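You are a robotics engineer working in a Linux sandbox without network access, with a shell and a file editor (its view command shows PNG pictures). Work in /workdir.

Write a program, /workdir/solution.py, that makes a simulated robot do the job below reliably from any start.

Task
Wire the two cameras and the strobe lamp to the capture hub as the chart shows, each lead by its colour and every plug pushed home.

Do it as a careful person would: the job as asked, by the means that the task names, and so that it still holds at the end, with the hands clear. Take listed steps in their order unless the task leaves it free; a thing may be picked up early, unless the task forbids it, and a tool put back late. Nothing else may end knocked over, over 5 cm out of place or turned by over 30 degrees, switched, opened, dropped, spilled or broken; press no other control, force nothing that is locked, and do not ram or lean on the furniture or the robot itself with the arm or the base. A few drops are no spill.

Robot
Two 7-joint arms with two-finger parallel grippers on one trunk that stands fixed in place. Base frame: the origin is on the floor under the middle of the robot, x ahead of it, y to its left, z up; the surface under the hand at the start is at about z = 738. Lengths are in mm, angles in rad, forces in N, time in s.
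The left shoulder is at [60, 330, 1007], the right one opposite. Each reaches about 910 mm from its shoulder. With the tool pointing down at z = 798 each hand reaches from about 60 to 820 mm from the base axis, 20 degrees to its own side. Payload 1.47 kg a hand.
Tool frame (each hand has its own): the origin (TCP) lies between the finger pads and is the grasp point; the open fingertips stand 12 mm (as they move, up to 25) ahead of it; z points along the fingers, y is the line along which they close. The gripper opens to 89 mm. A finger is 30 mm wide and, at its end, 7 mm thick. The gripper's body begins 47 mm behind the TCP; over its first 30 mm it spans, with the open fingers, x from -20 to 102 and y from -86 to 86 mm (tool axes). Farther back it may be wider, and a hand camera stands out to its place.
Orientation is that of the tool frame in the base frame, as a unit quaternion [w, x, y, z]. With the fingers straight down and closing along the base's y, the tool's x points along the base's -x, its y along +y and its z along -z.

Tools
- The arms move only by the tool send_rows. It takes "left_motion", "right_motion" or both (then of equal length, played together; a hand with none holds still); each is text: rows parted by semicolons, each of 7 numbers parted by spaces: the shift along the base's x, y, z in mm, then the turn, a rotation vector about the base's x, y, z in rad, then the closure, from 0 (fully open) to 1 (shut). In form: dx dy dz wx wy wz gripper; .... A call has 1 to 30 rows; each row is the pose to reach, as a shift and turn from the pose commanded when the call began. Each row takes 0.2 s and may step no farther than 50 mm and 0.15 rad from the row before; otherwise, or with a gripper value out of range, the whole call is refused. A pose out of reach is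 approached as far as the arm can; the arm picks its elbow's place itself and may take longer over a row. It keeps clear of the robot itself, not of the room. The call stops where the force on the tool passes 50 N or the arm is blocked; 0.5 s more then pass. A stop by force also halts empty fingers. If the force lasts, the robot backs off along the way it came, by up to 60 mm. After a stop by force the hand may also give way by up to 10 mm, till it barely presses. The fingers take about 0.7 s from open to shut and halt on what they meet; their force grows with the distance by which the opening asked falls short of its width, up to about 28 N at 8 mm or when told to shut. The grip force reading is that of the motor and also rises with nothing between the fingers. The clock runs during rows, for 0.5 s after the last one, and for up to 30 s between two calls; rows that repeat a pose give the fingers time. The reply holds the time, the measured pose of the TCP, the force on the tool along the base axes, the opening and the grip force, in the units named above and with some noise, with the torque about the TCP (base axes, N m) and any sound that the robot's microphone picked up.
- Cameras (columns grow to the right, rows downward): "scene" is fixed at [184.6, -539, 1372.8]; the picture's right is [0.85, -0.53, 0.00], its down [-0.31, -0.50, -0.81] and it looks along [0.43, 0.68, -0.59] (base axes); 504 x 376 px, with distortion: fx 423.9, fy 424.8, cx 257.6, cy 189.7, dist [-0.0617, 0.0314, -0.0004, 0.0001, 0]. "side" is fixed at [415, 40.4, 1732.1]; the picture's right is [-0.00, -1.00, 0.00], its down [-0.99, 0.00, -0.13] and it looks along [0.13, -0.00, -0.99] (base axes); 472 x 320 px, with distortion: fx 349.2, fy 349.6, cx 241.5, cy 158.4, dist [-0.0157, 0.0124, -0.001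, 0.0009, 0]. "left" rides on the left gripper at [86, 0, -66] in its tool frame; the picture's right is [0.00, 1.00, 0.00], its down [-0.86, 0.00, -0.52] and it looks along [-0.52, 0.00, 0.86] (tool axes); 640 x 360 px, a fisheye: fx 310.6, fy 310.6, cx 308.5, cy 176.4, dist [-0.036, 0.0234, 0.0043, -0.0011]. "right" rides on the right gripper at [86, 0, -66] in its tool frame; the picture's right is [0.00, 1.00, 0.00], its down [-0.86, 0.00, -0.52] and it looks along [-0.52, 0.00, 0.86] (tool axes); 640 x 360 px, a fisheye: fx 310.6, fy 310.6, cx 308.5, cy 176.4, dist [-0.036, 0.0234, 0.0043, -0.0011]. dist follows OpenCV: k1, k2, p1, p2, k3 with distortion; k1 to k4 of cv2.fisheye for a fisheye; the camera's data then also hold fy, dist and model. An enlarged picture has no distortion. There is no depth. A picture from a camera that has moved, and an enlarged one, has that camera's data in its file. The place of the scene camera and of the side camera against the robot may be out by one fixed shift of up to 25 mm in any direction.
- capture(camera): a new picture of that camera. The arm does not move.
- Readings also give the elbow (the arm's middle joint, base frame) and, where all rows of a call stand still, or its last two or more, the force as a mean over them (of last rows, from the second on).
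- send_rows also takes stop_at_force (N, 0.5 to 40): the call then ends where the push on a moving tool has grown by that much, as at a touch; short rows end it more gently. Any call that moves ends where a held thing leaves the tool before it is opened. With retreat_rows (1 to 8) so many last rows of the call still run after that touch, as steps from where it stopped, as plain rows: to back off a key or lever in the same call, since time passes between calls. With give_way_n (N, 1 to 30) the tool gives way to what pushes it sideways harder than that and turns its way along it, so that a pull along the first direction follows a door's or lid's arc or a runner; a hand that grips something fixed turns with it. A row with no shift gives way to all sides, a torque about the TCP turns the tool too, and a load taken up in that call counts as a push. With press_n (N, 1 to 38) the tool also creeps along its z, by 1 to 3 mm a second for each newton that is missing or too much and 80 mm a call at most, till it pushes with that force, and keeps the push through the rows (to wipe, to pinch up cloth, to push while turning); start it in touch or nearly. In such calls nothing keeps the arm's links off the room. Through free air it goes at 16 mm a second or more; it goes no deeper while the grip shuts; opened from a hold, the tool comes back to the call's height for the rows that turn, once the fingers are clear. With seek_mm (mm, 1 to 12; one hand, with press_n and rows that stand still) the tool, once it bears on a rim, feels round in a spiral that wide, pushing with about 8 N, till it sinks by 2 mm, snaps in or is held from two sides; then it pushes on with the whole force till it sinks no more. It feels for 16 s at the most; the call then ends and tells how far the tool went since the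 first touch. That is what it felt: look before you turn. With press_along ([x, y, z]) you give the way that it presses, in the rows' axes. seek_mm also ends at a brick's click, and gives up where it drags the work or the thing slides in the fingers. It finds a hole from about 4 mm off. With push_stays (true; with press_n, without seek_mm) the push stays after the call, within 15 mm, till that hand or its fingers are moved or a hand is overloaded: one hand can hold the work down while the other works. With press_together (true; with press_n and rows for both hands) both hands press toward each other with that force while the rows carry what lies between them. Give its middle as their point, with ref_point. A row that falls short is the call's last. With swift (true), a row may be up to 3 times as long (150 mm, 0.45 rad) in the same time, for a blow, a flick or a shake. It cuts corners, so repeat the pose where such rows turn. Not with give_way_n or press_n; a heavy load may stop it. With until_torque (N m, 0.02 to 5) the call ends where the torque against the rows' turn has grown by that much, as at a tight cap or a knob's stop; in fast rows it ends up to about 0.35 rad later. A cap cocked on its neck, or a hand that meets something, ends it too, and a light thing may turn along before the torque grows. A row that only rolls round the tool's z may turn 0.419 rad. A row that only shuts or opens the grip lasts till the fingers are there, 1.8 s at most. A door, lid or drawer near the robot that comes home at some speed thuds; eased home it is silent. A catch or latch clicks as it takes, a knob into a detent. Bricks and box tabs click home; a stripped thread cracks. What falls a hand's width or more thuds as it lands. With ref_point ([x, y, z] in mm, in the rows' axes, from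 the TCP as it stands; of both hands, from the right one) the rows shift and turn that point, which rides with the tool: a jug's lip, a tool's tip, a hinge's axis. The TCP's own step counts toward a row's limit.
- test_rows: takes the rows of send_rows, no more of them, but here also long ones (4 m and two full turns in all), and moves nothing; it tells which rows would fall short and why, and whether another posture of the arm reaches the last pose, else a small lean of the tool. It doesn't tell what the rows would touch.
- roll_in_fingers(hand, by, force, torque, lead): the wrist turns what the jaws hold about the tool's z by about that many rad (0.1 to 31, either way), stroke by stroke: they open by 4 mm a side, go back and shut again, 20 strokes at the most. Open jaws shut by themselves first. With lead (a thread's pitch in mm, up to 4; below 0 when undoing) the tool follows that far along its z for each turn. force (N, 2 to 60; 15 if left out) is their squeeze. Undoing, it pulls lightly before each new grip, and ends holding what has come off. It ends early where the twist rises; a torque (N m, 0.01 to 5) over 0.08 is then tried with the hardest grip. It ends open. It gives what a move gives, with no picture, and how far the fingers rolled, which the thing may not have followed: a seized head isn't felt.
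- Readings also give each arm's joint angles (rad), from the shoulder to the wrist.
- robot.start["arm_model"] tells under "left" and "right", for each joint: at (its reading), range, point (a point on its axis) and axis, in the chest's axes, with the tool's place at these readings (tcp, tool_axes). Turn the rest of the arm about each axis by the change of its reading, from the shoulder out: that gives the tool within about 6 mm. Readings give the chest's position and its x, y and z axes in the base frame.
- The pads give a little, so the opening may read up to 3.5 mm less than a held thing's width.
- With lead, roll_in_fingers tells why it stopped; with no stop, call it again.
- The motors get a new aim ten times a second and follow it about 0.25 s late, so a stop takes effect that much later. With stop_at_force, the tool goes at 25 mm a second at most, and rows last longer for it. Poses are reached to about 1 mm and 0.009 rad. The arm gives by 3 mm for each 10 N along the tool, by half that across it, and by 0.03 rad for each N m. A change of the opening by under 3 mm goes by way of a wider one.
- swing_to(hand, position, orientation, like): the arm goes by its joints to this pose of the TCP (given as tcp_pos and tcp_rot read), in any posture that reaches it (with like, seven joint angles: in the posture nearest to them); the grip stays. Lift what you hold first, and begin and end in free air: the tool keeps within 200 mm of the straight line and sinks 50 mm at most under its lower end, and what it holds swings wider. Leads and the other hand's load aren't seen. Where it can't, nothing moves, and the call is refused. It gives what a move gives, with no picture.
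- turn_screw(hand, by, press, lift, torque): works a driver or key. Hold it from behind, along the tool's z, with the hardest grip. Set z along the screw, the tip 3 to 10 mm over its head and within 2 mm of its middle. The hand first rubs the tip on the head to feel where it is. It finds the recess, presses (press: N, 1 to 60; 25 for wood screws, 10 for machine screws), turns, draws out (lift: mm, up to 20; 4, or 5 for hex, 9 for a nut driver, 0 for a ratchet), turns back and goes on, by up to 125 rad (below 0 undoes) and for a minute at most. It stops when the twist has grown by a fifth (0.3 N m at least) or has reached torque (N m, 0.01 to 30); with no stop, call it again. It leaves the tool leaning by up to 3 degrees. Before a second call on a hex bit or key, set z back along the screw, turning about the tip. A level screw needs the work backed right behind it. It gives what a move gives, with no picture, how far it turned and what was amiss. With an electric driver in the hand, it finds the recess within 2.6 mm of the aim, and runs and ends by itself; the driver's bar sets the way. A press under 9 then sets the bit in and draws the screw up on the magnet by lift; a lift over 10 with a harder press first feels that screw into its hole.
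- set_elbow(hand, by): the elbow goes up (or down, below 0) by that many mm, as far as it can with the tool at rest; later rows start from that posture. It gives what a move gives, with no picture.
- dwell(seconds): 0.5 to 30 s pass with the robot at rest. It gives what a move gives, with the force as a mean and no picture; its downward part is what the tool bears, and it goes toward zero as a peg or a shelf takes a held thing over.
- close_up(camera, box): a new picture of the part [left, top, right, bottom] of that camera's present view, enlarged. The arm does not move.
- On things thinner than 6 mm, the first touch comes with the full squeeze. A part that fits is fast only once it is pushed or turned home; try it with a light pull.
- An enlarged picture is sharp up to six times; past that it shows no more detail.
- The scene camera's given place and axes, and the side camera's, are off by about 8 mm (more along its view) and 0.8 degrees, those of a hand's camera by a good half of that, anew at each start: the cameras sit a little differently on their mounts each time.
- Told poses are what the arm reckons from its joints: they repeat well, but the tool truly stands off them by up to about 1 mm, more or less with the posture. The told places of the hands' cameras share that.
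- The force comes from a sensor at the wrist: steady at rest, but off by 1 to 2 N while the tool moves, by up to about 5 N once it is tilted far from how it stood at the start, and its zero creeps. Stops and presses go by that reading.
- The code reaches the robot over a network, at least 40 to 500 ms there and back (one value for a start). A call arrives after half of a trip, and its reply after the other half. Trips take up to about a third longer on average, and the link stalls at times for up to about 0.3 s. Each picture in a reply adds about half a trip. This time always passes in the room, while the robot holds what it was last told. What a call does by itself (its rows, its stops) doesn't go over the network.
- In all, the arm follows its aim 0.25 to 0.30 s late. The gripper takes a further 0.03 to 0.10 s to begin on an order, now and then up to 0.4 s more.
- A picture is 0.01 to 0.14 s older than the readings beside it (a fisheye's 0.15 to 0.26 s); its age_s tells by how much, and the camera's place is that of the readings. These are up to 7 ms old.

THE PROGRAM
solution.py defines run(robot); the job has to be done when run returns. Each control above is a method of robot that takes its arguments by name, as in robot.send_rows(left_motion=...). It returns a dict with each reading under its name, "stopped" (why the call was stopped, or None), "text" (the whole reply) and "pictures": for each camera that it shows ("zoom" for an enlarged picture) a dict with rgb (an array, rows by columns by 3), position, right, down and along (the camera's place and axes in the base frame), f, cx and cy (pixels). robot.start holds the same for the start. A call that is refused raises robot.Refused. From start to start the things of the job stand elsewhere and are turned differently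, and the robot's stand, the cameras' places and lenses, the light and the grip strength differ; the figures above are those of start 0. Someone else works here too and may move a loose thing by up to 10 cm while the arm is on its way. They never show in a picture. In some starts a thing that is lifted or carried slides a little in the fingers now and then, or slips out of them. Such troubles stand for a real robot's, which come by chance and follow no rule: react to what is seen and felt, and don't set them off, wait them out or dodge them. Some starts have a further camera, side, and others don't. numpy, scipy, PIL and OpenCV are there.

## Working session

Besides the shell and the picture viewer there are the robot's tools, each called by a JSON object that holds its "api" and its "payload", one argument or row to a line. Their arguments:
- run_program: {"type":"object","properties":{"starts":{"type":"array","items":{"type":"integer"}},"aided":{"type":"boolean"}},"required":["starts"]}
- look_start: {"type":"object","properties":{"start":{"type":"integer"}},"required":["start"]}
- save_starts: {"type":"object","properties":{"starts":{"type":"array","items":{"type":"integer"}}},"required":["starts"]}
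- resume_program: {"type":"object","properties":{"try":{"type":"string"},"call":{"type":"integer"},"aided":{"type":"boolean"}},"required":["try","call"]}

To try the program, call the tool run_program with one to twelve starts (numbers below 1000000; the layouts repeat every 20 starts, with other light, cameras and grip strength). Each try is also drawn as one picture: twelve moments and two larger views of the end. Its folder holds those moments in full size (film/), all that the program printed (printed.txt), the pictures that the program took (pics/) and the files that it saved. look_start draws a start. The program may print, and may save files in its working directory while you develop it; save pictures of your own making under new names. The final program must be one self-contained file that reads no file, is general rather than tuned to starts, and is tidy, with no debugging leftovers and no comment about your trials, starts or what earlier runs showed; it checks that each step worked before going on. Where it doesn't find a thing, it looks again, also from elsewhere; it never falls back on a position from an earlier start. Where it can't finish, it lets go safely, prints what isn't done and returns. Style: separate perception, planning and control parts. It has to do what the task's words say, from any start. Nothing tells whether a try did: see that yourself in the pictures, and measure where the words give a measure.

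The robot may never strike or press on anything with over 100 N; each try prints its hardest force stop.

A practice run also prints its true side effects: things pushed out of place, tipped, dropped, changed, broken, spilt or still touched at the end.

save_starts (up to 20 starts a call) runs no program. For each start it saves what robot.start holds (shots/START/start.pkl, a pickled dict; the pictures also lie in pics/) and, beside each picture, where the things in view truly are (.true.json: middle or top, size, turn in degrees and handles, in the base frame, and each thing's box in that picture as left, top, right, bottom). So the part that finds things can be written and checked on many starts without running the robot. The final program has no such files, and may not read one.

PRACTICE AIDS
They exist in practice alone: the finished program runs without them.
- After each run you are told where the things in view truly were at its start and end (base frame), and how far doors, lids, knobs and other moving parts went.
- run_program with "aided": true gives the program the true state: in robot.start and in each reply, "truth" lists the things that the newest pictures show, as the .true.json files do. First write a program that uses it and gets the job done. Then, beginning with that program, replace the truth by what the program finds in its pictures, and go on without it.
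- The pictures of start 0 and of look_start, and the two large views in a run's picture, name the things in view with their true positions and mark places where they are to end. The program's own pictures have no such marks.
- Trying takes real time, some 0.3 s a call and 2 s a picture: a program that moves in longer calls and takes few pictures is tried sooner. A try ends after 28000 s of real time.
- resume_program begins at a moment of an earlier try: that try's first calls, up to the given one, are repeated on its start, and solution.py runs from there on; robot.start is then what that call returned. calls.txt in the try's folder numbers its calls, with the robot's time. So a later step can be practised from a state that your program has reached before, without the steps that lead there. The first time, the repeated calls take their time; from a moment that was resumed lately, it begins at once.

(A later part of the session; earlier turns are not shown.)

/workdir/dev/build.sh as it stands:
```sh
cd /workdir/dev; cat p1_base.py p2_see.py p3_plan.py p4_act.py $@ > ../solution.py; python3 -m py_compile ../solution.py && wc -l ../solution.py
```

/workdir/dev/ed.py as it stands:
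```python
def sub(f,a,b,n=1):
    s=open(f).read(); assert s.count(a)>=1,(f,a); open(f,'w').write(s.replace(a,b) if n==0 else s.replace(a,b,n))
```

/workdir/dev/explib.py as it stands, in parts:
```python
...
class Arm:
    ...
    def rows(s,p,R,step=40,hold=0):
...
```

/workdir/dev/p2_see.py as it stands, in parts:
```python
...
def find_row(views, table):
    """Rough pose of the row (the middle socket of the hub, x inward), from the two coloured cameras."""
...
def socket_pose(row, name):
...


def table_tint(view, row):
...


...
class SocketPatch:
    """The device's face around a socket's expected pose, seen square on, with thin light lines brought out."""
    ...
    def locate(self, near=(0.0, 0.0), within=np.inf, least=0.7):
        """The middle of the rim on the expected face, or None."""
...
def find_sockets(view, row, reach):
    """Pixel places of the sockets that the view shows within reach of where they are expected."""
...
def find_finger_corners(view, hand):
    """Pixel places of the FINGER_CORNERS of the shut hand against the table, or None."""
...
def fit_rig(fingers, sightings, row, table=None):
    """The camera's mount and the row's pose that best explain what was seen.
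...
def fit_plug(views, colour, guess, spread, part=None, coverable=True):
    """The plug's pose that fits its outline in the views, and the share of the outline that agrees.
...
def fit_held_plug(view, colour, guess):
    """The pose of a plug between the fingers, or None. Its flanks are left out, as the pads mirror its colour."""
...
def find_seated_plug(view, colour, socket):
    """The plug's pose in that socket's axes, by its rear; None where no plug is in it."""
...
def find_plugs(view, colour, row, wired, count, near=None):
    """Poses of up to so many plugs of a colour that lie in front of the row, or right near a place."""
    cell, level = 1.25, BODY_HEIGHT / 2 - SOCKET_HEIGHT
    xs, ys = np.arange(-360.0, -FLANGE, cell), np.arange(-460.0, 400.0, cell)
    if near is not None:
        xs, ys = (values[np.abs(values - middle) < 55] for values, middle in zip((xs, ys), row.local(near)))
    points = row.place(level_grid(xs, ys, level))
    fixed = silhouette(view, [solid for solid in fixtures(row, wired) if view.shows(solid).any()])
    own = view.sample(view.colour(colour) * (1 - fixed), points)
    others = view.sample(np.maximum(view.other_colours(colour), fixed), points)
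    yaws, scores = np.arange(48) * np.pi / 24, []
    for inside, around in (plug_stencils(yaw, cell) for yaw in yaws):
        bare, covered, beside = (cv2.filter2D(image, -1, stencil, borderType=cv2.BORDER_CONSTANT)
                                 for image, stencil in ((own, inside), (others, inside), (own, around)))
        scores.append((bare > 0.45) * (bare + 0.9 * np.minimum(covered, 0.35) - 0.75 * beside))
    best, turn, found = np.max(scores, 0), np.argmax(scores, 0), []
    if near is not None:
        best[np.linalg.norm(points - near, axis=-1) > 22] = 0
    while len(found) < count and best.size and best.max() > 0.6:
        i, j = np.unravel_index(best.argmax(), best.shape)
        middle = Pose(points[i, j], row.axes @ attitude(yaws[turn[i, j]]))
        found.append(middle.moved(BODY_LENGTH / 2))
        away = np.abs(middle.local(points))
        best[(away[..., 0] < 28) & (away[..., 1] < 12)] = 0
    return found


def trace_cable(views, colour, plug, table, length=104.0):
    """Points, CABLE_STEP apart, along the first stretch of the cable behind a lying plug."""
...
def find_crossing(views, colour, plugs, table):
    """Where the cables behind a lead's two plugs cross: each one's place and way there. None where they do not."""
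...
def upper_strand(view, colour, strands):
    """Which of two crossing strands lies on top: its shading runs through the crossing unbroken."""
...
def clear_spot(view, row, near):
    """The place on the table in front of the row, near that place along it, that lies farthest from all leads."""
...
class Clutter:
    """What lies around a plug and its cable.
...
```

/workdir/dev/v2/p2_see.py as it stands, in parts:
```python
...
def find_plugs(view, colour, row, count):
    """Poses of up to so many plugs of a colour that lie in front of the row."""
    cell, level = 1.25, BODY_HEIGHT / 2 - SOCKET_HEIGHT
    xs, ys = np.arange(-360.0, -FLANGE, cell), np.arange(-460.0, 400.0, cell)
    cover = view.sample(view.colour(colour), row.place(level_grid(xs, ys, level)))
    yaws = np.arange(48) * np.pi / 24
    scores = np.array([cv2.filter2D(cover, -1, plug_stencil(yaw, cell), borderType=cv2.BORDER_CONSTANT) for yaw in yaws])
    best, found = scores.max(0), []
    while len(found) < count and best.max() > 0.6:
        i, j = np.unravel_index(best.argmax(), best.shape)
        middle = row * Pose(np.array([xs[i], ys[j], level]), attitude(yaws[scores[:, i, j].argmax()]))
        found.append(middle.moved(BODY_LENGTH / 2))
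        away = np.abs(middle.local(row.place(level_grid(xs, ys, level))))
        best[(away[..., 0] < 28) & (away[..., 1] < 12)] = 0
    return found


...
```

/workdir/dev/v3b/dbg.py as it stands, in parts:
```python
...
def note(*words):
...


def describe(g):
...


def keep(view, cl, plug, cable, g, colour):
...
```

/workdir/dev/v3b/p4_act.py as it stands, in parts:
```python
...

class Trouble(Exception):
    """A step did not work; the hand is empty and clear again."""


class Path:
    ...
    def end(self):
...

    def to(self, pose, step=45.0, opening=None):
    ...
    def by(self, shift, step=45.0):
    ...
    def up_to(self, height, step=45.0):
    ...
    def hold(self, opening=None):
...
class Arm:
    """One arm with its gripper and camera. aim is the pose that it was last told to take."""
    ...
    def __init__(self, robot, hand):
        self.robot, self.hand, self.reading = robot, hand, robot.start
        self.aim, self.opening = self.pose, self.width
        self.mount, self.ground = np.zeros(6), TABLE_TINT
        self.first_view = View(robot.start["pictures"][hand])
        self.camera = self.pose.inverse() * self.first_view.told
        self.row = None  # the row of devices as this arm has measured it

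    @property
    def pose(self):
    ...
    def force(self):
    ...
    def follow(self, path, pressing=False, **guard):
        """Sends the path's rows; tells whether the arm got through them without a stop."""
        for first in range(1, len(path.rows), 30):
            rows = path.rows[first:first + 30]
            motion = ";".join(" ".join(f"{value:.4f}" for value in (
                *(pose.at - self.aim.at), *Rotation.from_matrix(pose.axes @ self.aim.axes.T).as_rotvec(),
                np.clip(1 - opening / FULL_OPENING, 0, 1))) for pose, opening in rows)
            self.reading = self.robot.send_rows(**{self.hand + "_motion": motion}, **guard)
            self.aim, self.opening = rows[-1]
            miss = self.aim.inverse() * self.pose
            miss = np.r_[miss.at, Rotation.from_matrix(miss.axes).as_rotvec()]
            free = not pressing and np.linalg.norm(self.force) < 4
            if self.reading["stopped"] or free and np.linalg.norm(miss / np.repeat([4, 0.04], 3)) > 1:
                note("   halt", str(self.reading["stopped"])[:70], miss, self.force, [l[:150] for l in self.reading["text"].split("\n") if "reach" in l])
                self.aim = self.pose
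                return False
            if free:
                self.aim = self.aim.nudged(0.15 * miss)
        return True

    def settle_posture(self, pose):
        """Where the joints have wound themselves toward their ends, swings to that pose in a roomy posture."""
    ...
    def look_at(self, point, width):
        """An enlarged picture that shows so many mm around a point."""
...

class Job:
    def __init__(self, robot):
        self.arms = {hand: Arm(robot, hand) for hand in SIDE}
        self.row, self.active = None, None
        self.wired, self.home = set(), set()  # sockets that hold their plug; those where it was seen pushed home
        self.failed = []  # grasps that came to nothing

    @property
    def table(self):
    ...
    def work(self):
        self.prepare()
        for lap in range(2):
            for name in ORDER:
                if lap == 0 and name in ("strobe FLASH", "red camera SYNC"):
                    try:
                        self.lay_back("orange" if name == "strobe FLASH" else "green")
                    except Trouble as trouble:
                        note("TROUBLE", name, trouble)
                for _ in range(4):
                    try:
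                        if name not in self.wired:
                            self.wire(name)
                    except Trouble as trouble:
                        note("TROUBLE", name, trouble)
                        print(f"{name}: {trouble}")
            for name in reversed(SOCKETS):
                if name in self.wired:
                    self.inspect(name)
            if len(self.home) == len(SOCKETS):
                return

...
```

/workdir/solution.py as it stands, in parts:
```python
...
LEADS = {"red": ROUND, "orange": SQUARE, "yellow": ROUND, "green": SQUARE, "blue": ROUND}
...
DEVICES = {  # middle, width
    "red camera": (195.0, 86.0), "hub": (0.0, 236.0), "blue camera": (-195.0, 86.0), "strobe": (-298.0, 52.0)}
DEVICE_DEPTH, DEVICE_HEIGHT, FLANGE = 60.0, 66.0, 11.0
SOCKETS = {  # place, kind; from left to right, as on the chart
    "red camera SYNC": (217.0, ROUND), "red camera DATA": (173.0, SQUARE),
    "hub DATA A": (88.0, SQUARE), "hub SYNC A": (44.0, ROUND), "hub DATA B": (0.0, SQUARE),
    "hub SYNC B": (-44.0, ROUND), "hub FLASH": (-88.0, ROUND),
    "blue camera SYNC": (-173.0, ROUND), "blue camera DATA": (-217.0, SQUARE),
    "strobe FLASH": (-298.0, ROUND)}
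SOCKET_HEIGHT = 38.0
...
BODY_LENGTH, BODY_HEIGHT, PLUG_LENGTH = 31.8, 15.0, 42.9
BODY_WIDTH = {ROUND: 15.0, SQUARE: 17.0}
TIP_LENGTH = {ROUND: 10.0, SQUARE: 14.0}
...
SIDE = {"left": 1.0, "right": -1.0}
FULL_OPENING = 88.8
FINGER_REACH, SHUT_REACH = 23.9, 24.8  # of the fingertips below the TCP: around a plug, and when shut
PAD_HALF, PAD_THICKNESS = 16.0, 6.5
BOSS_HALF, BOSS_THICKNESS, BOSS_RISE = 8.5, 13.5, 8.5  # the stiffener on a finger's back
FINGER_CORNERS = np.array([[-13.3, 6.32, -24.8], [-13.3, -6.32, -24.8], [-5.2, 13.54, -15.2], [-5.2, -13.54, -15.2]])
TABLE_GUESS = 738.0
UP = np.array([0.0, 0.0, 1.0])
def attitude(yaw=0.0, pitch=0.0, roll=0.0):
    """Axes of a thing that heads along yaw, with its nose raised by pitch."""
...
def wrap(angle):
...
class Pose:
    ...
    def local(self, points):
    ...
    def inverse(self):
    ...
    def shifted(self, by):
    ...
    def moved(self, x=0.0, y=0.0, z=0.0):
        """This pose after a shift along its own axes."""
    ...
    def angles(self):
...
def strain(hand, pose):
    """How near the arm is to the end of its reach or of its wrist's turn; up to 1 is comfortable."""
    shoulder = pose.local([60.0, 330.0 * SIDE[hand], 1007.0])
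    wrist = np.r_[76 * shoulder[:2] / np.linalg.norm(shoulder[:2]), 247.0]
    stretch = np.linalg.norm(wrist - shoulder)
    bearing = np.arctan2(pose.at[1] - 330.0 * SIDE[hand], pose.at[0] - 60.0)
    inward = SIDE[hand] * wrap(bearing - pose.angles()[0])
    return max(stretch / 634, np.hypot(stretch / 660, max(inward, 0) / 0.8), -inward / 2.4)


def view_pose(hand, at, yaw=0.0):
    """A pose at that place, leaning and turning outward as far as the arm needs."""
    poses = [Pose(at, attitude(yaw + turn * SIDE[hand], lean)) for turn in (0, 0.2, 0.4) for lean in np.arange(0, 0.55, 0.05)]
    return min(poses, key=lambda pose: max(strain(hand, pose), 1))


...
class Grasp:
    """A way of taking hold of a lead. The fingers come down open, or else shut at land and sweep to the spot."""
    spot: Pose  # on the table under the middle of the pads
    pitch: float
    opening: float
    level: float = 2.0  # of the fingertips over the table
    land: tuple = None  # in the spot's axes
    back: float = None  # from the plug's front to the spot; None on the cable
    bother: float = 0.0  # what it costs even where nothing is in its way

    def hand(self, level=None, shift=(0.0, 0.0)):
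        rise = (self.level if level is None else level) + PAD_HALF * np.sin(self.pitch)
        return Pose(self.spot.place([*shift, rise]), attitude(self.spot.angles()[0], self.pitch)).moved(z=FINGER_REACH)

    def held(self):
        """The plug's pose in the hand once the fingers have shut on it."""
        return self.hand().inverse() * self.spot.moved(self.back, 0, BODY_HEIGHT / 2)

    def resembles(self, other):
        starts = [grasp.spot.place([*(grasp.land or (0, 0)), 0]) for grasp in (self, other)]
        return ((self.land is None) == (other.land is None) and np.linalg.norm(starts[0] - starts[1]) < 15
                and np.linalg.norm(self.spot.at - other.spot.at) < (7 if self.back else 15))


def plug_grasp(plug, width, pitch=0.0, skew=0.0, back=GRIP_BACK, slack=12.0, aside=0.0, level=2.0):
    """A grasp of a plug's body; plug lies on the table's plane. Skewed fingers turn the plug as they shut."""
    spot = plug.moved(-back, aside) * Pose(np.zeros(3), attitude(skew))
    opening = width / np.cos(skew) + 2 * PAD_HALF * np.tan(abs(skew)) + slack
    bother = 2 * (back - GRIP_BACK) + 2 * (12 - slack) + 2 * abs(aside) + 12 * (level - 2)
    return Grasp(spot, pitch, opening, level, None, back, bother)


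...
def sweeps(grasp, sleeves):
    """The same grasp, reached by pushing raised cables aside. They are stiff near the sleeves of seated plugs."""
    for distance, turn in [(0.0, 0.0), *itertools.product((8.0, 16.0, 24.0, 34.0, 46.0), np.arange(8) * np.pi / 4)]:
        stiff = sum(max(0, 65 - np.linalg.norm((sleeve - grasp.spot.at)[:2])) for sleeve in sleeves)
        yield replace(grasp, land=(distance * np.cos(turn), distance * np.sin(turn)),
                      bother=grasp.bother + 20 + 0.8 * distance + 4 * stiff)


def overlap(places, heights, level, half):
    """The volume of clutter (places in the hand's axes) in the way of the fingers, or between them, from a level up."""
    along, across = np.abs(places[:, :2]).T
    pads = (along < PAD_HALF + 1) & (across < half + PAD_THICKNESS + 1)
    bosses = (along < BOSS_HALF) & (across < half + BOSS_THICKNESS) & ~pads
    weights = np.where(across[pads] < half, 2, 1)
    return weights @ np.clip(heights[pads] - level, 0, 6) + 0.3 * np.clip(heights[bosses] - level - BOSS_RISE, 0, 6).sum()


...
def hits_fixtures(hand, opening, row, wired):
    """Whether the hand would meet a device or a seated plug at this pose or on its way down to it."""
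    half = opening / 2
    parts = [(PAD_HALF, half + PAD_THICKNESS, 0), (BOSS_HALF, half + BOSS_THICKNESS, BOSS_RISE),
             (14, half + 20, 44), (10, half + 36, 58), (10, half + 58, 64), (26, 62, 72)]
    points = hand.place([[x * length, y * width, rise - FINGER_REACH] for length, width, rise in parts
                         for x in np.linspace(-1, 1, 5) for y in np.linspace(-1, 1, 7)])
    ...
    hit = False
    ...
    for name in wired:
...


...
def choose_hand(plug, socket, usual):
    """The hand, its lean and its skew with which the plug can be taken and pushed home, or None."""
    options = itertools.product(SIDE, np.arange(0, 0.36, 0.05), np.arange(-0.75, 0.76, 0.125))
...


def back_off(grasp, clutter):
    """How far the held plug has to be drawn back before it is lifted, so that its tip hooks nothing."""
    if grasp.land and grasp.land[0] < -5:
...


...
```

```bash
cd /workdir/dev; python3 - <<'E'
from ed import sub
sub('p2_see.py','''    yaws, scores = np.arange(48) * np.pi / 24, []
''','''    region = ndimage.find_objects(np.uint8(ndimage.maximum_filter(ndimage.minimum_filter(own, 3) > 0.4, 41)))
    if not (count and region):
        return []
    points, own, others = points[region[0]], own[region[0]], others[region[0]]
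    yaws, scores = np.arange(48) * np.pi / 24, []
''')
sub('p2_see.py','while len(found) < count and best.size and best.max() > 0.6:','while len(found) < count and best.max() > 0.6:')
sub('p2_see.py','''    if near is not None:
        xs, ys = (values[np.abs(values - middle) < 55] for values, middle in zip((xs, ys), row.local(near)))
''','''    if near is not None:
        xs, ys = (np.arange(-55.0, 55.0, cell) + middle for middle in row.local(near)[:2])
''')
E
cat > p3_plan.py <<'E'


# =============================================================================
# Planning
# =============================================================================

# The chart: the colour of the lead that each socket takes. A lead's two sockets stand in the order of wiring.
CHART = {"hub FLASH": "yellow", "strobe FLASH": "yellow",
         "blue camera SYNC": "blue", "hub SYNC B": "blue",
         "hub SYNC A": "red", "red camera SYNC": "red",
         "hub DATA A": "green", "red camera DATA": "green",
         "hub DATA B": "orange", "blue camera DATA": "orange"}

# The yellow and the red loop would come to lie on the DATA leads, so these first wait behind them, at these places.
WAITING = {"red camera DATA": (-165.0, 212.0), "hub DATA A": (-175.0, 152.0),
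           "hub DATA B": (-165.0, -235.0), "blue camera DATA": (-185.0, -295.0)}
COVERS = {"yellow": "orange", "red": "green"}

USUAL_HAND = {"red": "left", "green": "left", "blue": "right", "yellow": "right", "orange": "right"}
WORK_MIDDLE = {"left": 130.0, "right": -150.0}
GRIP_BACK = 21.0  # from a plug's front to the middle of the pads; with less, they would meet the device
STAND_OFF = 15.0  # of a held plug's tip before its socket, so that the camera sees the whole rim
OVER_PLUGS = BODY_HEIGHT + 3.0
TOO_CLUTTERED = 420.0  # the cost from which a grasp may trap another lead


# ---- which plug goes where ----

def sockets_of(colour):
    """A lead's sockets, from left to right."""
    return [name for name in SOCKETS if CHART[name] == colour]


def pair_up(names, plugs, upper, row):
    """Pairs of an empty socket and a loose plug (both given from left to right), the best one first.

    Where the lead crosses itself, the plug of the upper strand has to go first, over to the other side.
    """
    if upper is not None:
        return [(names[1 - upper], plugs[upper])]
    if len(plugs) < len(names):
        return [(min(names, key=lambda name: np.linalg.norm(socket_pose(row, name).at - plugs[0].at)), plugs[0])]
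    return sorted(zip(names, plugs), key=lambda pair: list(CHART).index(pair[0]))


def waiting_pose(row, name):
    return row.moved(*WAITING[name], -SOCKET_HEIGHT)


def still_to_lay_back(pairs, row):
    """The pairs whose plug is not at its waiting place; first the one whose move opens the lead's bend."""
    lean = sum(plug.axes[1, 0] for _, plug in pairs)
    away = [(name, plug) for name, plug in pairs if np.linalg.norm(waiting_pose(row, name).local(plug.at)[:2]) > 25]
    return sorted(away, key=lambda pair: -lean * pair[1].at[1])


# ---- what an arm can reach ----

def strain(hand, pose):
    """How near the arm is to the end of its reach or of its wrist's turn; up to 1 is comfortable."""
    shoulder = pose.local([60.0, 330.0 * SIDE[hand], 1007.0])
    wrist = np.r_[76 * shoulder[:2] / np.linalg.norm(shoulder[:2]), 247.0]
    stretch = np.linalg.norm(wrist - shoulder)
    bearing = np.arctan2(pose.at[1] - 330.0 * SIDE[hand], pose.at[0] - 60.0)
    inward = SIDE[hand] * wrap(bearing - pose.angles()[0])
    return max(stretch / 634, np.hypot(stretch / 660, max(inward, 0) / 0.8), -inward / 2.4)


def view_pose(hand, at, yaw=0.0):
    """A pose at that place, leaning and turning outward as far as the arm needs."""
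    poses = [Pose(at, attitude(yaw + turn * SIDE[hand], lean))
             for turn in (0, 0.2, 0.4) for lean in np.arange(0, 0.55, 0.05)]
    return min(poses, key=lambda pose: max(strain(hand, pose), 1))


def rest_pose(hand):
    return Pose(np.array([450.0, 440.0 * SIDE[hand], 980.0]), attitude(0.7 * SIDE[hand]))


# ---- grasps ----

def on_table(pose, table):
    return Pose(np.r_[pose.at[:2], table], attitude(pose.angles()[0]))


@dataclass
class Grasp:
    """A way of taking hold of a lead. The fingers come down open, or else shut at land and sweep to the spot."""
    spot: Pose  # on the table under the middle of the pads
    pitch: float
    opening: float
    level: float = 2.0  # of the fingertips over the table
    land: tuple = None  # in the spot's axes
    back: float = None  # from the plug's front to the spot; None on the cable
    bother: float = 0.0  # what it costs even where nothing is in its way

    @property
    def can_plug_in(self):
        return self.back is not None and self.back >= GRIP_BACK

    def hand(self, level=None, shift=(0.0, 0.0)):
        rise = (self.level if level is None else level) + PAD_HALF * np.sin(self.pitch)
        return Pose(self.spot.place([*shift, rise]), attitude(self.spot.angles()[0], self.pitch)).moved(z=FINGER_REACH)

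    def held(self):
        """The plug's pose in the hand once the fingers have shut on it."""
        return self.hand().inverse() * self.spot.moved(self.back, 0, BODY_HEIGHT / 2)

    def bringing(self, plug, rest):
        """This grasp, moved so that the plug comes to that rest."""
        spot = rest * plug.inverse() * self.spot if self.back is None else rest.moved(-self.back)
        return replace(self, spot=spot, land=None)

    def resembles(self, other):
        starts = [grasp.spot.place([*(grasp.land or (0, 0)), 0]) for grasp in (self, other)]
        return ((self.land is None) == (other.land is None) and np.linalg.norm(starts[0] - starts[1]) < 15
                and np.linalg.norm(self.spot.at - other.spot.at) < (9 if self.back else 30))


def plug_grasp(plug, width, pitch=0.0, skew=0.0, back=GRIP_BACK, slack=12.0, aside=0.0, level=2.0):
    """A grasp of a plug's body; plug lies on the table's plane. Skewed fingers turn the plug as they shut."""
    spot = plug.moved(-back, aside) * Pose(np.zeros(3), attitude(skew))
    opening = width / np.cos(skew) + 2 * PAD_HALF * np.tan(abs(skew)) + slack
    bother = 2 * abs(back - GRIP_BACK) + 90 * (back < GRIP_BACK) + 2 * (12 - slack) + 2 * abs(aside) + 12 * (level - 2)
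    return Grasp(spot, pitch, opening, level, None, back, bother)


def plug_grasps(plug, width, pitch, skew):
    fits = ((12.0, 0.0), (7.0, 0.0), (4.5, 0.0), (7.0, 1.5), (7.0, -1.5))
    for back, (slack, aside), level in itertools.product((GRIP_BACK, 25.0, 29.0, 11.0, 2.0), fits, (2.0, 4.5)):
        yield plug_grasp(plug, width, pitch, skew, back, slack, aside, level)


def cable_grasps(hand, plug, cable, clutter):
    """Grasps by which to draw the plug back. That may hook its shoulders on a lead that lies across behind them."""
    line = np.vstack([plug.place([[-BODY_LENGTH - back, 0, 0] for back in (0, 4, 8)]), cable])
    distances = np.linalg.norm(line[:, None, :2] - clutter.places[clutter.low > 0, :2], axis=-1)
    for index in range(2, len(cable) - 4, 2):
        ahead = cable[index - 2] - cable[index + 2]
        hooks = np.sum(distances[:min(index + 3, 12)].min(0) < 9) > 25
        for turn, opening in itertools.product((0, np.pi), (20.0, 13.0)):
            spot = on_table(Pose(cable[index], attitude(np.arctan2(ahead[1], ahead[0]) + turn)), plug.at[2])
            bother = 110 + 2 * index - opening + 120 * hooks
            grasps = [Grasp(spot, pitch, opening, 1.2, bother=bother) for pitch in (0.0, 0.1, 0.2, 0.3)]
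            yield min(grasps, key=lambda grasp: max(strain(hand, grasp.hand()), 0.97))


def sweeps(grasp, sleeves):
    """The same grasp, reached by pushing raised cables aside. They are stiff near the sleeves of seated plugs."""
    stiff = sum(max(0, 65 - np.linalg.norm((sleeve - grasp.spot.at)[:2])) for sleeve in sleeves)
    for distance, turn in [(0.0, 0.0), *itertools.product((8.0, 16.0, 24.0, 34.0, 46.0), np.arange(8) * np.pi / 4)]:
        yield replace(grasp, land=(distance * np.cos(turn), distance * np.sin(turn)),
                      bother=grasp.bother + 20 + 0.8 * distance + 4 * stiff)


def overlap(places, heights, solid, level, half):
    """The volume of clutter (places in the hand's axes) in the way of the fingers, or between them, from a level up."""
    along, across = np.abs(places[:, :2]).T
    pads = (along < PAD_HALF + 1) & (across < half + PAD_THICKNESS + 1)
    bosses = (along < BOSS_HALF) & (across < half + BOSS_THICKNESS + 1) & ~pads
    return (np.where(across[pads] < half, 2, 1) @ np.clip(heights[pads] - level, 0, 6)
            + np.where(solid[bosses], 3, 0.25) @ np.clip(heights[bosses] - level - BOSS_RISE, 0, 6))


def grasp_cost(grasp, clutter):
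    places = grasp.spot.local(clutter.places)
    if grasp.land is None:
        return grasp.bother + overlap(places, clutter.tops, clutter.solid, grasp.level, grasp.opening / 2)
    return (grasp.bother + overlap(places - [*grasp.land, 0], clutter.tops, clutter.solid, OVER_PLUGS, 1.0)
            + overlap(places, clutter.low, clutter.solid, grasp.level, grasp.opening / 2))


def hits_fixtures(hand, opening, row, wired):
    """Whether the hand would meet a device or a seated plug at this pose or on its way down to it."""
    half = opening / 2
    parts = [(PAD_HALF, half + PAD_THICKNESS, 0), (BOSS_HALF, half + BOSS_THICKNESS, BOSS_RISE),
             (14, half + 20, 44), (10, half + 36, 58), (10, half + 58, 64), (26, 62, 72)]
    points = hand.place([[x * length, y * width, rise - FINGER_REACH] for length, width, rise in parts
                         for x in np.linspace(-1, 1, 5) for y in np.linspace(-1, 1, 7)])
    x, y, z = (row.local(points) + [0, 0, SOCKET_HEIGHT]).T
    housing = (x > -2) & (z < DEVICE_HEIGHT + 2) | (x > -FLANGE - 1) & (z < 7)
    seated = (x > -PLUG_LENGTH - 4) & (z < SOCKET_HEIGHT + 8)
    return (any(np.any(housing & (np.abs(y - middle) < width / 2 + 2)) for middle, width in DEVICES.values())
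            or any(np.any(seated & (np.abs(y - SOCKETS[name][0]) < 10)) for name in wired))


def feasible(grasp, hand, row, wired):
    poses = [(grasp.hand(), grasp.opening)] + ([(grasp.hand(OVER_PLUGS, grasp.land), 0.0)] if grasp.land else [])
    return all(strain(hand, pose) < 1.015 and not hits_fixtures(pose, opening, row, wired) for pose, opening in poses)


def choose_grasp(grasps, hand, clutter, row, wired, tried):
    """The cheapest of the grasps or their sweeps that is feasible and unlike those tried in vain, and its cost."""
    sleeves = [socket_pose(row, name).place([-PLUG_LENGTH, 0, 0]) for name in wired]
    best, lowest = None, TOO_CLUTTERED
    for grasp in sorted(grasps, key=lambda grasp: grasp.bother):
        if grasp.bother < lowest and feasible(grasp, hand, row, wired):
            for option in (grasp, *sweeps(grasp, sleeves)):
                if option.bother < lowest:
                    cost = grasp_cost(option, clutter) + 100 * sum(map(option.resembles, tried))
                    if cost < lowest and feasible(option, hand, row, wired):
                        best, lowest = option, cost
    return best, lowest


def choose_hand(plug, socket, usual):
    """The hand, its lean and its skew with which the plug can be taken and pushed home, or None."""
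    options = itertools.product(SIDE, np.arange(0, 0.36, 0.05), np.arange(-0.75, 0.76, 0.125))
    for hand, pitch, skew in sorted(options, key=lambda o: 0.15 * (o[0] != usual) + o[1] + 0.4 * abs(o[2])):
        grasp = plug_grasp(plug, 0.0, pitch, skew)
        seat = socket * grasp.held().inverse()
        poses = (grasp.hand(), grasp.hand(60), seat.shifted(8 * socket.axes[:, 0]), seat.shifted(25 * UP))
        if all(strain(hand, pose) < 1 for pose in poses):
            return hand, pitch, skew
    return None


# ---- moving what is held ----

def back_off(grasp, clutter):
    """How far the held plug has to be drawn back before it is lifted, so that its tip hooks nothing."""
    if grasp.land and grasp.land[0] < -5:
        return 20 - grasp.land[0]
    x, y, _ = grasp.spot.local(clutter.places).T
    return 22.0 * (np.sum((x > PAD_HALF) & (x < grasp.back + 14) & (np.abs(y) < 7) & (clutter.tops > 10)) > 10)


def choose_rest(grasp, plug, hand, clutter, row, wired, name):
    """Where to draw a plug so that it lies free and can be taken for that socket: toward the end that is held."""
    socket, width = socket_pose(row, name), BODY_WIDTH[SOCKETS[name][1]]
    heading = wrap(plug.angles()[0] - row.angles()[0])
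    lengths = range(-75, -14, 15) if grasp.back is None else range(10, 56, 15)
    best, lowest = plug, np.inf
    for x, y, share in itertools.product(lengths, range(-45, 46, 15), (0.0, 0.5)):
        spot = Pose(grasp.spot.at + plug.axes @ [x, y, 0], attitude(-share * heading) @ grasp.spot.axes)
        rest = spot * grasp.spot.inverse() * plug if grasp.back is None else spot.moved(grasp.back)
        then, passing = plug_grasp(rest, width, slack=20.0), spot.local(clutter.places)
        cost = grasp_cost(then, clutter) + 0.5 * abs(x) + 1.5 * abs(y) + 15 * share + max(
            overlap(passing - part * spot.local(grasp.spot.at), clutter.tops, clutter.solid, 5.0, 2.0)
            for part in (0.0, 0.3, 0.6))
        if cost < lowest and feasible(grasp.bringing(plug, rest), hand, row, wired):
            ahead, along, _ = row.local(rest.at)
            cost += 300 * (hits_fixtures(then.hand(), then.opening, row, wired) or choose_hand(rest, socket, hand) is None)
            cost += 600 * (not (-210 < ahead < -30 and -315 < along < 265))
            if cost < lowest:
                best, lowest = rest, cost
    return best
E
python3 - <<'E'
s=open('/workdir/dev/p4_act.py').read()
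head=s[:s.index('class Job:')]
body='''class Bench:
    """The two arms, how they get about, and how they measure where the devices stand."""

    def __init__(self, robot):
        self.arms = {hand: Arm(robot, hand) for hand in SIDE}
        self.row, self.active = None, None

    @property
    def table(self):
        return TABLE_GUESS if self.row is None else self.row.at[2] - SOCKET_HEIGHT

    def travel(self, arm, pose, opening=None):
        """Goes to a pose above the things on the table."""
        arm.follow(arm.path().up_to(self.table + CLEAR_HEIGHT).to(pose, opening=opening).hold())

    def let_go(self, arm, opening):
        arm.follow(arm.path().hold(opening).up_to(self.table + CLEAR_HEIGHT, 30))

    def use(self, hand):
        """That hand's arm, ready for work, with the other one out of its way."""
        arm = self.arms[hand]
        if hand != self.active:
            for other in self.arms.values():
                if other is not arm:
                    self.travel(other, rest_pose(other.hand))
            self.active = hand
        if arm.row is None and self.row is not None:
            self.calibrate(arm)
        return arm

    def survey(self, arm, aside=0.0, back=180.0):
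        """A picture of that arm's side of the table, from high up."""
        along = WORK_MIDDLE[arm.hand] + aside * SIDE[arm.hand]
        self.travel(arm, view_pose(arm.hand, self.row.place([-back, along, 260.0 - SOCKET_HEIGHT])), FULL_OPENING)
        arm.settle_posture(arm.aim)
        return arm.look()

    def withdraw(self):
        for hand, arm in self.arms.items():
            self.let_go(arm, max(arm.width + 8, 30.0))
            self.travel(arm, rest_pose(hand), FULL_OPENING)

    def find_devices(self):
        views = [arm.first_view for arm in self.arms.values()]
        for hand, arm in self.arms.items():
            self.travel(arm, rest_pose(hand))
            arm.settle_posture(rest_pose(hand))
        row = find_row(views, TABLE_GUESS)
        for ahead, hand in itertools.product((450.0, 550.0), SIDE):
            if row is None:
                arm = self.use(hand)
                self.travel(arm, view_pose(hand, np.array([ahead, 130.0 * SIDE[hand], 1060.0])))
                views.append(arm.look())
                row = find_row(views, TABLE_GUESS)
        if row is None:
            raise Trouble("the devices are not found")
        self.row = row
        for arm in self.arms.values():
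            arm.ground = table_tint(arm.first_view, row)

    def see_fingers(self, arm):
        for back, aside in itertools.product((190.0, 230.0), (0.0, -30.0, -60.0)):
            along = WORK_MIDDLE[arm.hand] + aside * SIDE[arm.hand]
            self.travel(arm, view_pose(arm.hand, self.row.place([-back, along, 70.0])), 0.0)
            view = arm.look_at(arm.pose.place(FINGER_CORNERS.mean(0)), 66)
            pixels = find_finger_corners(view, arm.pose)
            if pixels is not None:
                return view, arm.pose.place(FINGER_CORNERS), pixels
        raise Trouble("the camera does not show the fingertips")

    def see_sockets(self, arm):
        sightings = []
        for back, aside, up in ((50, 20, 60), (110, -10, 140), (130, -40, 65), (60, 50, 100), (90, -70, 100)):
            along = WORK_MIDDLE[arm.hand] + aside * SIDE[arm.hand]
            self.travel(arm, view_pose(arm.hand, self.row.place([-back, along, up])), FULL_OPENING)
            view = arm.look_at(self.row.place([0, along, 0]), 190 if up > 80 else 170)
            pixels = find_sockets(view, self.row, 18.0)
            if len(pixels) > 1:
                sightings.append((view, pixels))
            if len(sightings) == 3:
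                return sightings
        raise Trouble("the sockets are not found")

    def feel_table(self, arm, row):
        spot = clear_spot(self.survey(arm), row, WORK_MIDDLE[arm.hand])
        touch = view_pose(arm.hand, spot + SHUT_REACH * UP)
        self.travel(arm, touch.shifted(80 * UP), 0.0)
        arm.follow(arm.path().to(touch.shifted(3 * UP), 25))
        free = arm.force[2]
        for depth in (5.0, 2.0, 2.0):
            arm.follow(arm.path().by(-depth * UP, 2).hold().hold(), pressing=True)
            if arm.force[2] - free > 2:
                note("table", arm.hand, spot, arm.pose.at, arm.force)
                return min(arm.pose.place([x, 0, -SHUT_REACH])[2] for x in (-13.5, 13.5))
        return None

    def calibrate(self, arm):
        """Measures the camera's mount and the row by sight, and the table's height by touch."""
        fingers, sightings = self.see_fingers(arm), self.see_sockets(arm)
        arm.mount, row = fit_rig(fingers, sightings, self.row)
        arm.mount, arm.row = fit_rig(fingers, sightings, self.row, self.feel_table(arm, row))
        note("rig", arm.hand, [len(s[1]) for s in sightings], arm.mount[:3], np.degrees(arm.mount[3:]), arm.row.at, np.degrees(arm.row.angles()[0]))
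        self.row = arm.row


@dataclass
class Pick:
    """A loose plug on the table, and how an arm is to take it for a socket."""
    arm: Arm
    name: str
    plug: Pose
    clutter: Clutter
    grasp: Grasp


class Job:
    def __init__(self, bench):
        self.bench = bench
        self.wired = set()  # sockets that hold their plug
        self.home = set()  # those where it was last seen pushed home
        self.seats = {}  # the gap that the camera showed right after a plug snapped in
        self.tried = []  # the grasps since the last plug went in

    def empty(self, colour):
        return [name for name in sockets_of(colour) if name not in self.wired]

    # ---- finding a plug ----

    def find(self, colour):
        """A survey, all loose plugs that it shows, and the pairs of an empty socket and a plug of that colour."""
        arm, names = self.bench.use(USUAL_HAND[colour]), self.empty(colour)
        for wanted, place in itertools.product(range(len(names), 0, -1), ((0, 180), (-90, 110), (90, 230), (-200, 180))):
            survey = self.bench.survey(arm, *place)
            loose = [(lead, plug) for lead in LEADS
                     for plug in find_plugs(survey, lead, arm.row, self.wired, len(self.empty(lead)))]
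            plugs = sorted((plug for lead, plug in loose if lead == colour), key=lambda plug: -plug.at[1])
            note("FIND", colour, [(arm.row.local(p.at)[:2].round(), round(np.degrees(p.angles()[0]))) for p in plugs])
            if len(plugs) >= wanted:
                return survey, loose, pair_up(names, plugs, self.upper_plug(arm, survey, colour, plugs), arm.row)
        raise Trouble(f"no loose {colour} plug is found")

    def upper_plug(self, arm, survey, colour, plugs):
        """Where a loose lead crosses itself, the index of the plug whose cable lies on top; else None."""
        strands = len(plugs) == 2 and find_crossing([survey], colour, plugs, arm.table)
        if not strands:
            return None
        view = arm.look_at(strands[0][0], 130)
        strands = find_crossing([view], colour, plugs, arm.table)
        note("CROSSED", colour, strands and upper_strand(view, colour, strands))
        return strands and upper_strand(view, colour, strands)

    def study(self, name, plug, survey, loose):
        """Looks closely at a plug, from more sides where it does not lie free; gives the Pick for it, or None."""
        colour, bench = CHART[name], self.bench
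        neighbours = [(lead, other) for lead, other in loose if other is not plug]
        hand, _, skew = (choose_hand(on_table(plug, bench.table), socket_pose(bench.row, name), USUAL_HAND[colour])
                         or ("left" if plug.at[1] > 0 else "right", 0.0, -plug.angles()[0]))
        arm, views = bench.use(hand), []
        frame = Pose(plug.at, attitude(plug.angles()[0] + skew))
        for places, lift in (([(0, 0, 125)], 0.3), ([(0, 60, 115), (-70, 0, 100), (0, -60, 115)], 2.0)):
            for place in places:
                bench.travel(arm, view_pose(hand, frame.place(place), frame.angles()[0]), FULL_OPENING)
                views.append(arm.look_at(plug.place([-32.0 - 4 * len(views), 0, 8.0]), 135 + 10 * len(views)))
            if len(views) == 1:
                seen = find_plugs(views[0], colour, arm.row, self.wired, 1, plug.place([-BODY_LENGTH / 2, 0, 0]))
                if not seen:
                    raise Trouble(f"the {colour} plug is not where it was seen")
                plug = seen[0]
            plug, share = fit_plug(views, colour, plug, np.array([5, 5, lift, 0.02, 0.04 * lift, 0.2]))
            flat, cable = on_table(plug, arm.table), trace_cable([survey, *views], colour, plug, arm.table)
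            clutter = Clutter([survey, *views], colour, plug, cable, arm.table, neighbours)
            grasps = list(cable_grasps(hand, flat, cable, clutter))
            choice = choose_hand(flat, socket_pose(arm.row, name), hand)
            if choice and choice[0] == hand:
                grasps += plug_grasps(flat, BODY_WIDTH[LEADS[colour]], *choice[1:])
            grasp, cost = choose_grasp(grasps, hand, clutter, arm.row, self.wired, self.tried)
            note(" study", name, ":", hand, arm.row.local(plug.at) + [0, 0, 38], np.degrees(plug.angles()), round(share, 2), "skew", choice and choice[2], describe(grasp), cost)
            keep(views[0], clutter, plug, cable, grasp, colour)
            if cost < 15 and share > 0.7:
                break
        return Pick(arm, name, flat, clutter, grasp) if grasp and share > 0.45 else None

    def first_pick(self, pairs, survey, loose):
        """The Pick for the first of these pairs whose plug can be taken safely, or None."""
        return next(filter(None, (self.study(name, plug, survey, loose) for name, plug in pairs)), None)

    # ---- handling a plug on the table ----

    def take(self, pick):
        """Shuts the fingers on the plug or on its cable."""
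        arm, grasp, colour = pick.arm, pick.grasp, CHART[pick.name]
        self.tried.append(grasp)
        first = grasp.hand(OVER_PLUGS, grasp.land or (0, 0))
        self.bench.travel(arm, first.shifted(45 * UP), 0.0 if grasp.land else grasp.opening)
        path = arm.path().to(first, 20)
        if grasp.land:
            path.to(grasp.hand(OVER_PLUGS), 7).hold(grasp.opening)
        arm.follow(path.to(grasp.hand(), 6).hold(), pressing=True, stop_at_force=6)
        miss = arm.pose.at - grasp.hand().at
        note(" down", miss, arm.force)
        if np.linalg.norm(miss[:2]) > 3 or miss[2] + grasp.level > 6.5:
            self.bench.let_go(arm, arm.opening if miss[2] < 8 else arm.width)
            raise Trouble(f"the fingers met something beside the {colour} plug")
        arm.follow(arm.path().hold(0.0), pressing=True)
        note(" closed", arm.width, arm.force)
        width = BODY_WIDTH[LEADS[colour]]
        if not (1.5 if grasp.back is None else width - 1.2) < arm.width < width + 1.2:
            self.bench.let_go(arm, grasp.opening)
            raise Trouble(f"the fingers did not shut on the {colour} lead alone")

    def move(self, pick, rest, lift=3.0):
        """Takes the plug or its cable, brings the plug to that rest on the table, and lets go."""
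        arm, goal = pick.arm, pick.grasp.bringing(pick.plug, rest)
        self.take(pick)
        path = arm.path().by(lift * UP, 15).to(goal.hand(goal.level + lift), 15).to(goal.hand(max(goal.level, 2.0)), 15)
        arm.follow(path.hold(), stop_at_force=3.5)
        note(" dragged", arm.row.local(goal.spot.at), arm.pose.at - goal.hand().at, arm.width)
        if arm.pose.at[2] > goal.hand().at[2] + 12:
            return self.put_back(arm, path)
        self.bench.let_go(arm, goal.opening)

    def put_back(self, arm, path):
        """Takes the held plug back along the path by which it came, and leaves it on the table."""
        reached = np.argmin([np.linalg.norm(pose.at - arm.pose.at) for pose, _ in path.rows])
        back = arm.path()
        for pose, _ in path.rows[reached::-1]:
            back.to(pose)
        arm.follow(back.hold(), pressing=True, stop_at_force=20)
        self.bench.let_go(arm, arm.width + 6)

    # ---- plugging in ----

    def check_hold(self, arm):
        if arm.width < 10:
            self.bench.let_go(arm, 20.0)
            raise Trouble("the plug slipped out of the fingers")

    def carry(self, pick, goal):
        """Lifts the held plug, carries it over the seated ones to the hand's goal, and gives that path."""
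        arm, ahead = pick.arm, pick.arm.row.axes[:, 0]
        path = arm.path().by(2 * UP).by(-back_off(pick.grasp, pick.clutter) * pick.grasp.spot.axes[:, 0], 15)
        path.up_to(arm.table + CARRY_HEIGHT, 20)
        if len(self.empty(CHART[pick.name])) == 1:  # the loop is to spread in front of the plugs that wait behind it
            path.to(Pose(path.end.at + max((goal.at - path.end.at) @ ahead - 10, 0) * ahead, goal.axes), 25)
        path.to(goal.shifted((path.end.at[2] - goal.at[2]) * UP), 25).to(goal, 15).hold()
        arrived = arm.follow(path, stop_at_force=5)
        note(" carried", arrived, arm.width, arm.force, np.array(arm.reading[arm.hand + "_joint angles"]))
        self.check_hold(arm)
        if not arrived and np.linalg.norm(arm.pose.at - goal.at) > 8:
            self.put_back(arm, path)
            raise Trouble("the lead snagged")
        return path

    def aim_plug(self, arm, colour, socket, held):
        """The socket's pose and the plug's pose in the hand, as the camera shows them from before the socket."""
        def look():
            view = arm.look_at(arm.pose.place(held.place([-12.0, 0, 0])), 72)
            plug = fit_held_plug(view, colour, arm.pose * held)
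            return view, plug and arm.pose.inverse() * plug

        kind, before = LEADS[colour], arm.aim
        view, seen = look()
        centre = SocketPatch(view, socket, kind, 3.0).locate(least=0.8)
        if seen is None:  # it may not stand out against its camera
            arm.follow(arm.path().by(25 * UP).by(40 * socket.axes[:, 1]).hold())
            _, seen = look()
            arm.follow(arm.path().by(-40 * socket.axes[:, 1]).to(before, 15).hold())
        self.check_hold(arm)
        note(" held", held.at, seen and seen.at, seen and np.degrees(seen.angles()), "socket", None if centre is None else socket.local(centre))
        if seen is not None:
            held = Pose(seen.place([TIP_LENGTH[kind], 0, 0]), attitude(0, seen.angles()[1])).moved(-TIP_LENGTH[kind])
        return socket if centre is None else Pose(centre, socket.axes), held

    def enter(self, arm, colour, socket, held):
        """Brings the held plug's tip into the socket; gives the hand's pose with the plug home, or None."""
        tip, ahead = TIP_LENGTH[LEADS[colour]], socket.axes[:, 0]
        for attempt in range(3):
            target, held = self.aim_plug(arm, colour, socket, held)
            seat = target * held.inverse()
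            if strain(arm.hand, seat) > 1.015:
                return None
            path = arm.path().to(seat.shifted(-(tip + 3) * ahead), 10).hold().to(seat.shifted(ahead), 2.0)
            arm.snapped = False
            arm.follow(path, pressing=True, stop_at_force=14)
            note(" guarded", -target.local((arm.pose * held).at), arm.force, arm.snapped)
            if attempt and (seat.at - arm.pose.at) @ ahead > tip - 3.5 and arm.width > 10:
                arm.follow(arm.path().hold(), pressing=True, press_n=14, seek_mm=4, press_along=ahead.tolist())
                arm.aim = arm.pose
                note(" sought", -target.local((arm.pose * held).at), arm.force, arm.reading["text"][-300:].replace("\\n", " "))
            self.check_hold(arm)
            gap = (seat.at - arm.pose.at) @ ahead
            if gap < tip - 3.5:
                return seat
            arm.follow(arm.path().by(-(tip + STAND_OFF - gap) * ahead, 10).hold())
        return None

    def push_home(self, arm, name, seat):
        """Pushes past the seat by what the arm gives, a little more if the plug has not snapped in, and lets go."""
        ahead = arm.row.axes[:, 0]
        for beyond in (8.0, 12.0):
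            arm.follow(arm.path().by(((seat.at - arm.aim.at) @ ahead + beyond) * ahead, 3).hold(), pressing=True)
            note(" pushed", (seat.at - arm.pose.at) @ ahead, arm.force, arm.snapped)
            if arm.snapped or -arm.force @ ahead > 22:
                break
        path = arm.path().by((arm.pose.at - arm.aim.at) @ ahead * ahead).hold(BODY_WIDTH[SOCKETS[name][1]] + 8)
        arm.follow(path.by(-2 * ahead).up_to(arm.table + CLEAR_HEIGHT, 30))

    def plug_in(self, pick):
        arm, name, held = pick.arm, pick.name, pick.grasp.held()
        socket = socket_pose(arm.row, name)
        self.take(pick)
        path = self.carry(pick, socket.moved(-TIP_LENGTH[SOCKETS[name][1]] - STAND_OFF) * held.inverse())
        seat = self.enter(arm, CHART[name], socket, held)
        if seat is None:
            self.put_back(arm, path)
            raise Trouble(f"the plug did not enter {name}")
        self.tried.clear()
        self.wired.add(name)
        self.push_home(arm, name, seat)
        self.inspect(name, arm.snapped)

    # ---- checking a seated plug ----

    def see_seat(self, arm, name):
        """The pose of that socket's plug in the socket's axes, or None where no view shows one."""
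        socket = socket_pose(arm.row, name)
        for aside in (0.0, 30.0, -30.0):
            self.bench.travel(arm, view_pose(arm.hand, socket.place([0, aside, 100])), FULL_OPENING)
            plug = find_seated_plug(arm.look_at(socket.place([-28, 0, 0]), 80), CHART[name], socket)
            if plug is not None:
                return plug
        return None

    def push_again(self, arm, name, gap):
        """Takes a plug that stands out of its socket, or askew, and pushes it home."""
        socket, width = socket_pose(arm.row, name), BODY_WIDTH[SOCKETS[name][1]]
        seats = [plug_grasp(socket.moved(z=-BODY_HEIGHT / 2), width, pitch, level=0.0).hand()
                 for pitch in np.arange(0, 0.4, 0.05)]
        seat = min(seats, key=lambda pose: max(strain(arm.hand, pose), 0.985))
        grip = seat.shifted(-gap * socket.axes[:, 0])
        arm.snapped = False
        self.bench.travel(arm, grip.shifted(45 * UP), width + 14)
        arm.follow(arm.path().to(grip, 10).hold(), stop_at_force=6)
        if np.linalg.norm(arm.pose.at - grip.at) > 4:
            return self.bench.let_go(arm, width + 14)
        arm.follow(arm.path().hold(0.0), pressing=True)
        self.push_home(arm, name, seat)

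    def inspect(self, name, snapped=False):
        """Looks whether that socket's plug is home and straight, and pushes it again where it is not."""
        arm = self.bench.use("left" if SOCKETS[name][0] > 20 else "right")
        self.home.discard(name)
        for attempt in range(3):
            plug = self.see_seat(arm, name)
            note("inspect", name, ":", plug and -plug.at[0], plug and np.degrees(plug.angles()[0]), self.seats.get(name))
            if plug is None:
                return self.wired.discard(name)
            gap, askew = -plug.at[0], abs(plug.angles()[0]) > 0.06
            if snapped:
                self.seats[name] = min(gap, 1.5)
            if gap < self.seats.get(name, 0.0) + 1.3 and (attempt or not askew):
                return self.home.add(name)
            if attempt < 2:
                self.push_again(arm, name, gap)
                snapped = arm.snapped

    # ---- the whole job ----

    def lay_back_one(self, colour):
        """Moves one plug of that lead to its waiting place; tells whether there may be more to do."""
        survey, loose, pairs = self.find(colour)
        crossed = len(pairs) == 1
        pick = self.first_pick(pairs if crossed else still_to_lay_back(pairs, self.bench.row), survey, loose)
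        if pick:
            self.move(pick, waiting_pose(pick.arm.row, pick.name), 30.0 if crossed else 3.0)
        return pick is not None

    def wire_one(self, colour):
        """Plugs in one end of that lead, or else draws it to a better place; tells whether there may be more to do."""
        survey, loose, pairs = self.find(colour)
        pick = self.first_pick(pairs, survey, loose)
        if pick is None:
            print(f"the {colour} lead cannot be taken safely as it lies")
        elif pick.grasp.can_plug_in:
            self.plug_in(pick)
        else:
            self.move(pick, choose_rest(pick.grasp, pick.plug, pick.arm.hand, pick.clutter, pick.arm.row, self.wired, pick.name))
        return pick is not None and bool(self.empty(colour))

    def repeat(self, step, colour, times):
        for _ in range(times):
            try:
                if not step(colour):
                    return
            except Trouble as trouble:
                note("TROUBLE", trouble)
                print(trouble)

    def work(self):
        self.bench.find_devices()
        for lap in range(4):
            for colour in dict.fromkeys(CHART.values()):
                if lap == 0 and colour in COVERS:
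                    self.repeat(self.lay_back_one, COVERS[colour], 4)
                if self.empty(colour):
                    self.repeat(self.wire_one, colour, 8)
                self.tried.clear()
            for name in reversed(SOCKETS):
                if name in self.wired:
                    self.inspect(name)
            if len(self.home) == len(SOCKETS):
                return


def run(robot):
    bench = Bench(robot)
    job = Job(bench)
    try:
        job.work()
    except (Trouble, robot.Refused) as trouble:
        print("stopped:", trouble)
    bench.withdraw()
    undone = [name for name in SOCKETS if name not in job.home]
    print("not done: " + ", ".join(undone) if undone else "all ten plugs are home")
'''
head=head.replace('''class Trouble(Exception):''','''CARRY_HEIGHT, CLEAR_HEIGHT = 82.0, 105.0  # of the TCP over the table: above the seated plugs, and above the devices


class Trouble(Exception):''')
head=head.replace('''        self.row = None  # the row of devices as this arm has measured it
''','''        self.row = None  # the row of devices as this arm has measured it
        self.snapped = False  # whether a plug has been heard to snap in
''')
head=head.replace('''            self.aim, self.opening = rows[-1]
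''','''            self.aim, self.opening = rows[-1]
            self.snapped |= "snap" in self.reading["text"]
''')
open('/workdir/dev/p4_act.py','w').write(head+body)
E
cat > short.py <<'E'
import sys,re
out=[];cur='';st=None
def nums(s): return [float(x) for x in re.findall(r'-?\d+\.?\d*',s)]
def ab(name): return ''.join(w[0] if w.islower() else w[:2] for w in name.split())
for l in open(sys.argv[1]):
    l=l.rstrip()
    if l.startswith('FIND'):
        if cur: out.append(cur)
        cur=l.split()[1][0]+':'+('[]' if l.endswith('[]') else ''); st=None
    elif l.startswith(' study'):
        name,_,l=l[7:].partition(' : '); n=nums(l); g='none'
        if 'back' in l:
            m=re.match(r'back (\S+) p (\S+) open (\S+) lev (\S+) land (None|\[.*\]) (\S+)',l[l.find('back'):])
            g=('C' if m[1]=='None' else 'P'+m[1].split('.')[0])+('' if m[5]=='None' else 'sw')+f' c{float(m[6]):.0f}'
        s=f'{ab(name)} {l[0]}({n[0]:.0f},{n[1]:.0f},{n[3]:.0f}°)'+(f' s{n[6]}' if n[6]<0.7 else '')+(f' z{n[2]}' if abs(n[2]-7.5)>2.5 else '')+('' if g=='P21 c0' else ' '+g)
        if st and st.startswith(ab(name)): cur=cur.replace(st,'+')
        elif st: cur+=' / '
        cur+=s; st=s
    elif l.startswith(' dragged'):
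        n=nums(l); cur+=' mv'+('' if max(map(abs,n[3:6]))<3 else f'!{n[3:6]}')
    elif l.startswith(' carried'):
        if 'False' in l: cur+=' SNAG'
    elif l.startswith(' held'):
        n=nums(l)
        if 'None' in l: cur+=' held:'+('noplug' if '] None' in l.split('socket')[0] else '')+('nosock' if l.endswith('None') else '')
        elif abs(n[3]-n[0])>3 or abs(n[5]-n[2])>2.5: cur+=f' slid({n[3]-n[0]:.0f},{n[5]-n[2]:.0f},{n[7]:.0f}°)'
    elif l.startswith(' guarded'):
        n=nums(l)
        if n[0]>6: cur+=f' MISS{n[0]}'
    elif l.startswith(' sought'): cur+=f' SEEK{nums(l)[0]}'
    elif l.startswith(' pushed'): cur+=' ok' if 'True' in l else ' NOSNAP'
    elif l.startswith('TROUBLE'): cur+=' '+l[:60]
    elif l.startswith('inspect'):
        name,_,g=l[8:].partition(' : '); g=g.split()
        if g[0]=='None' or abs(float(g[1]))>3 or (float(g[0])>1.5 if g[2]=='None' else float(g[0])-float(g[2])>0.8): cur+=f' [{ab(name)} {" ".join(g)}]'
    elif not re.match(r'(swing|table|rig|   seat|   halt| down| closed)',l): cur+=' {'+l.strip()[:140]+'}'
out.append(cur)
print(' | '.join(o for o in out if len(o)>2))
E
sh build.sh dbg.py; python3 -m pyflakes ../solution.py 2>&1 | head
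```

```text
1396 ../solution.py
python3.13: No module named pyflakes
```

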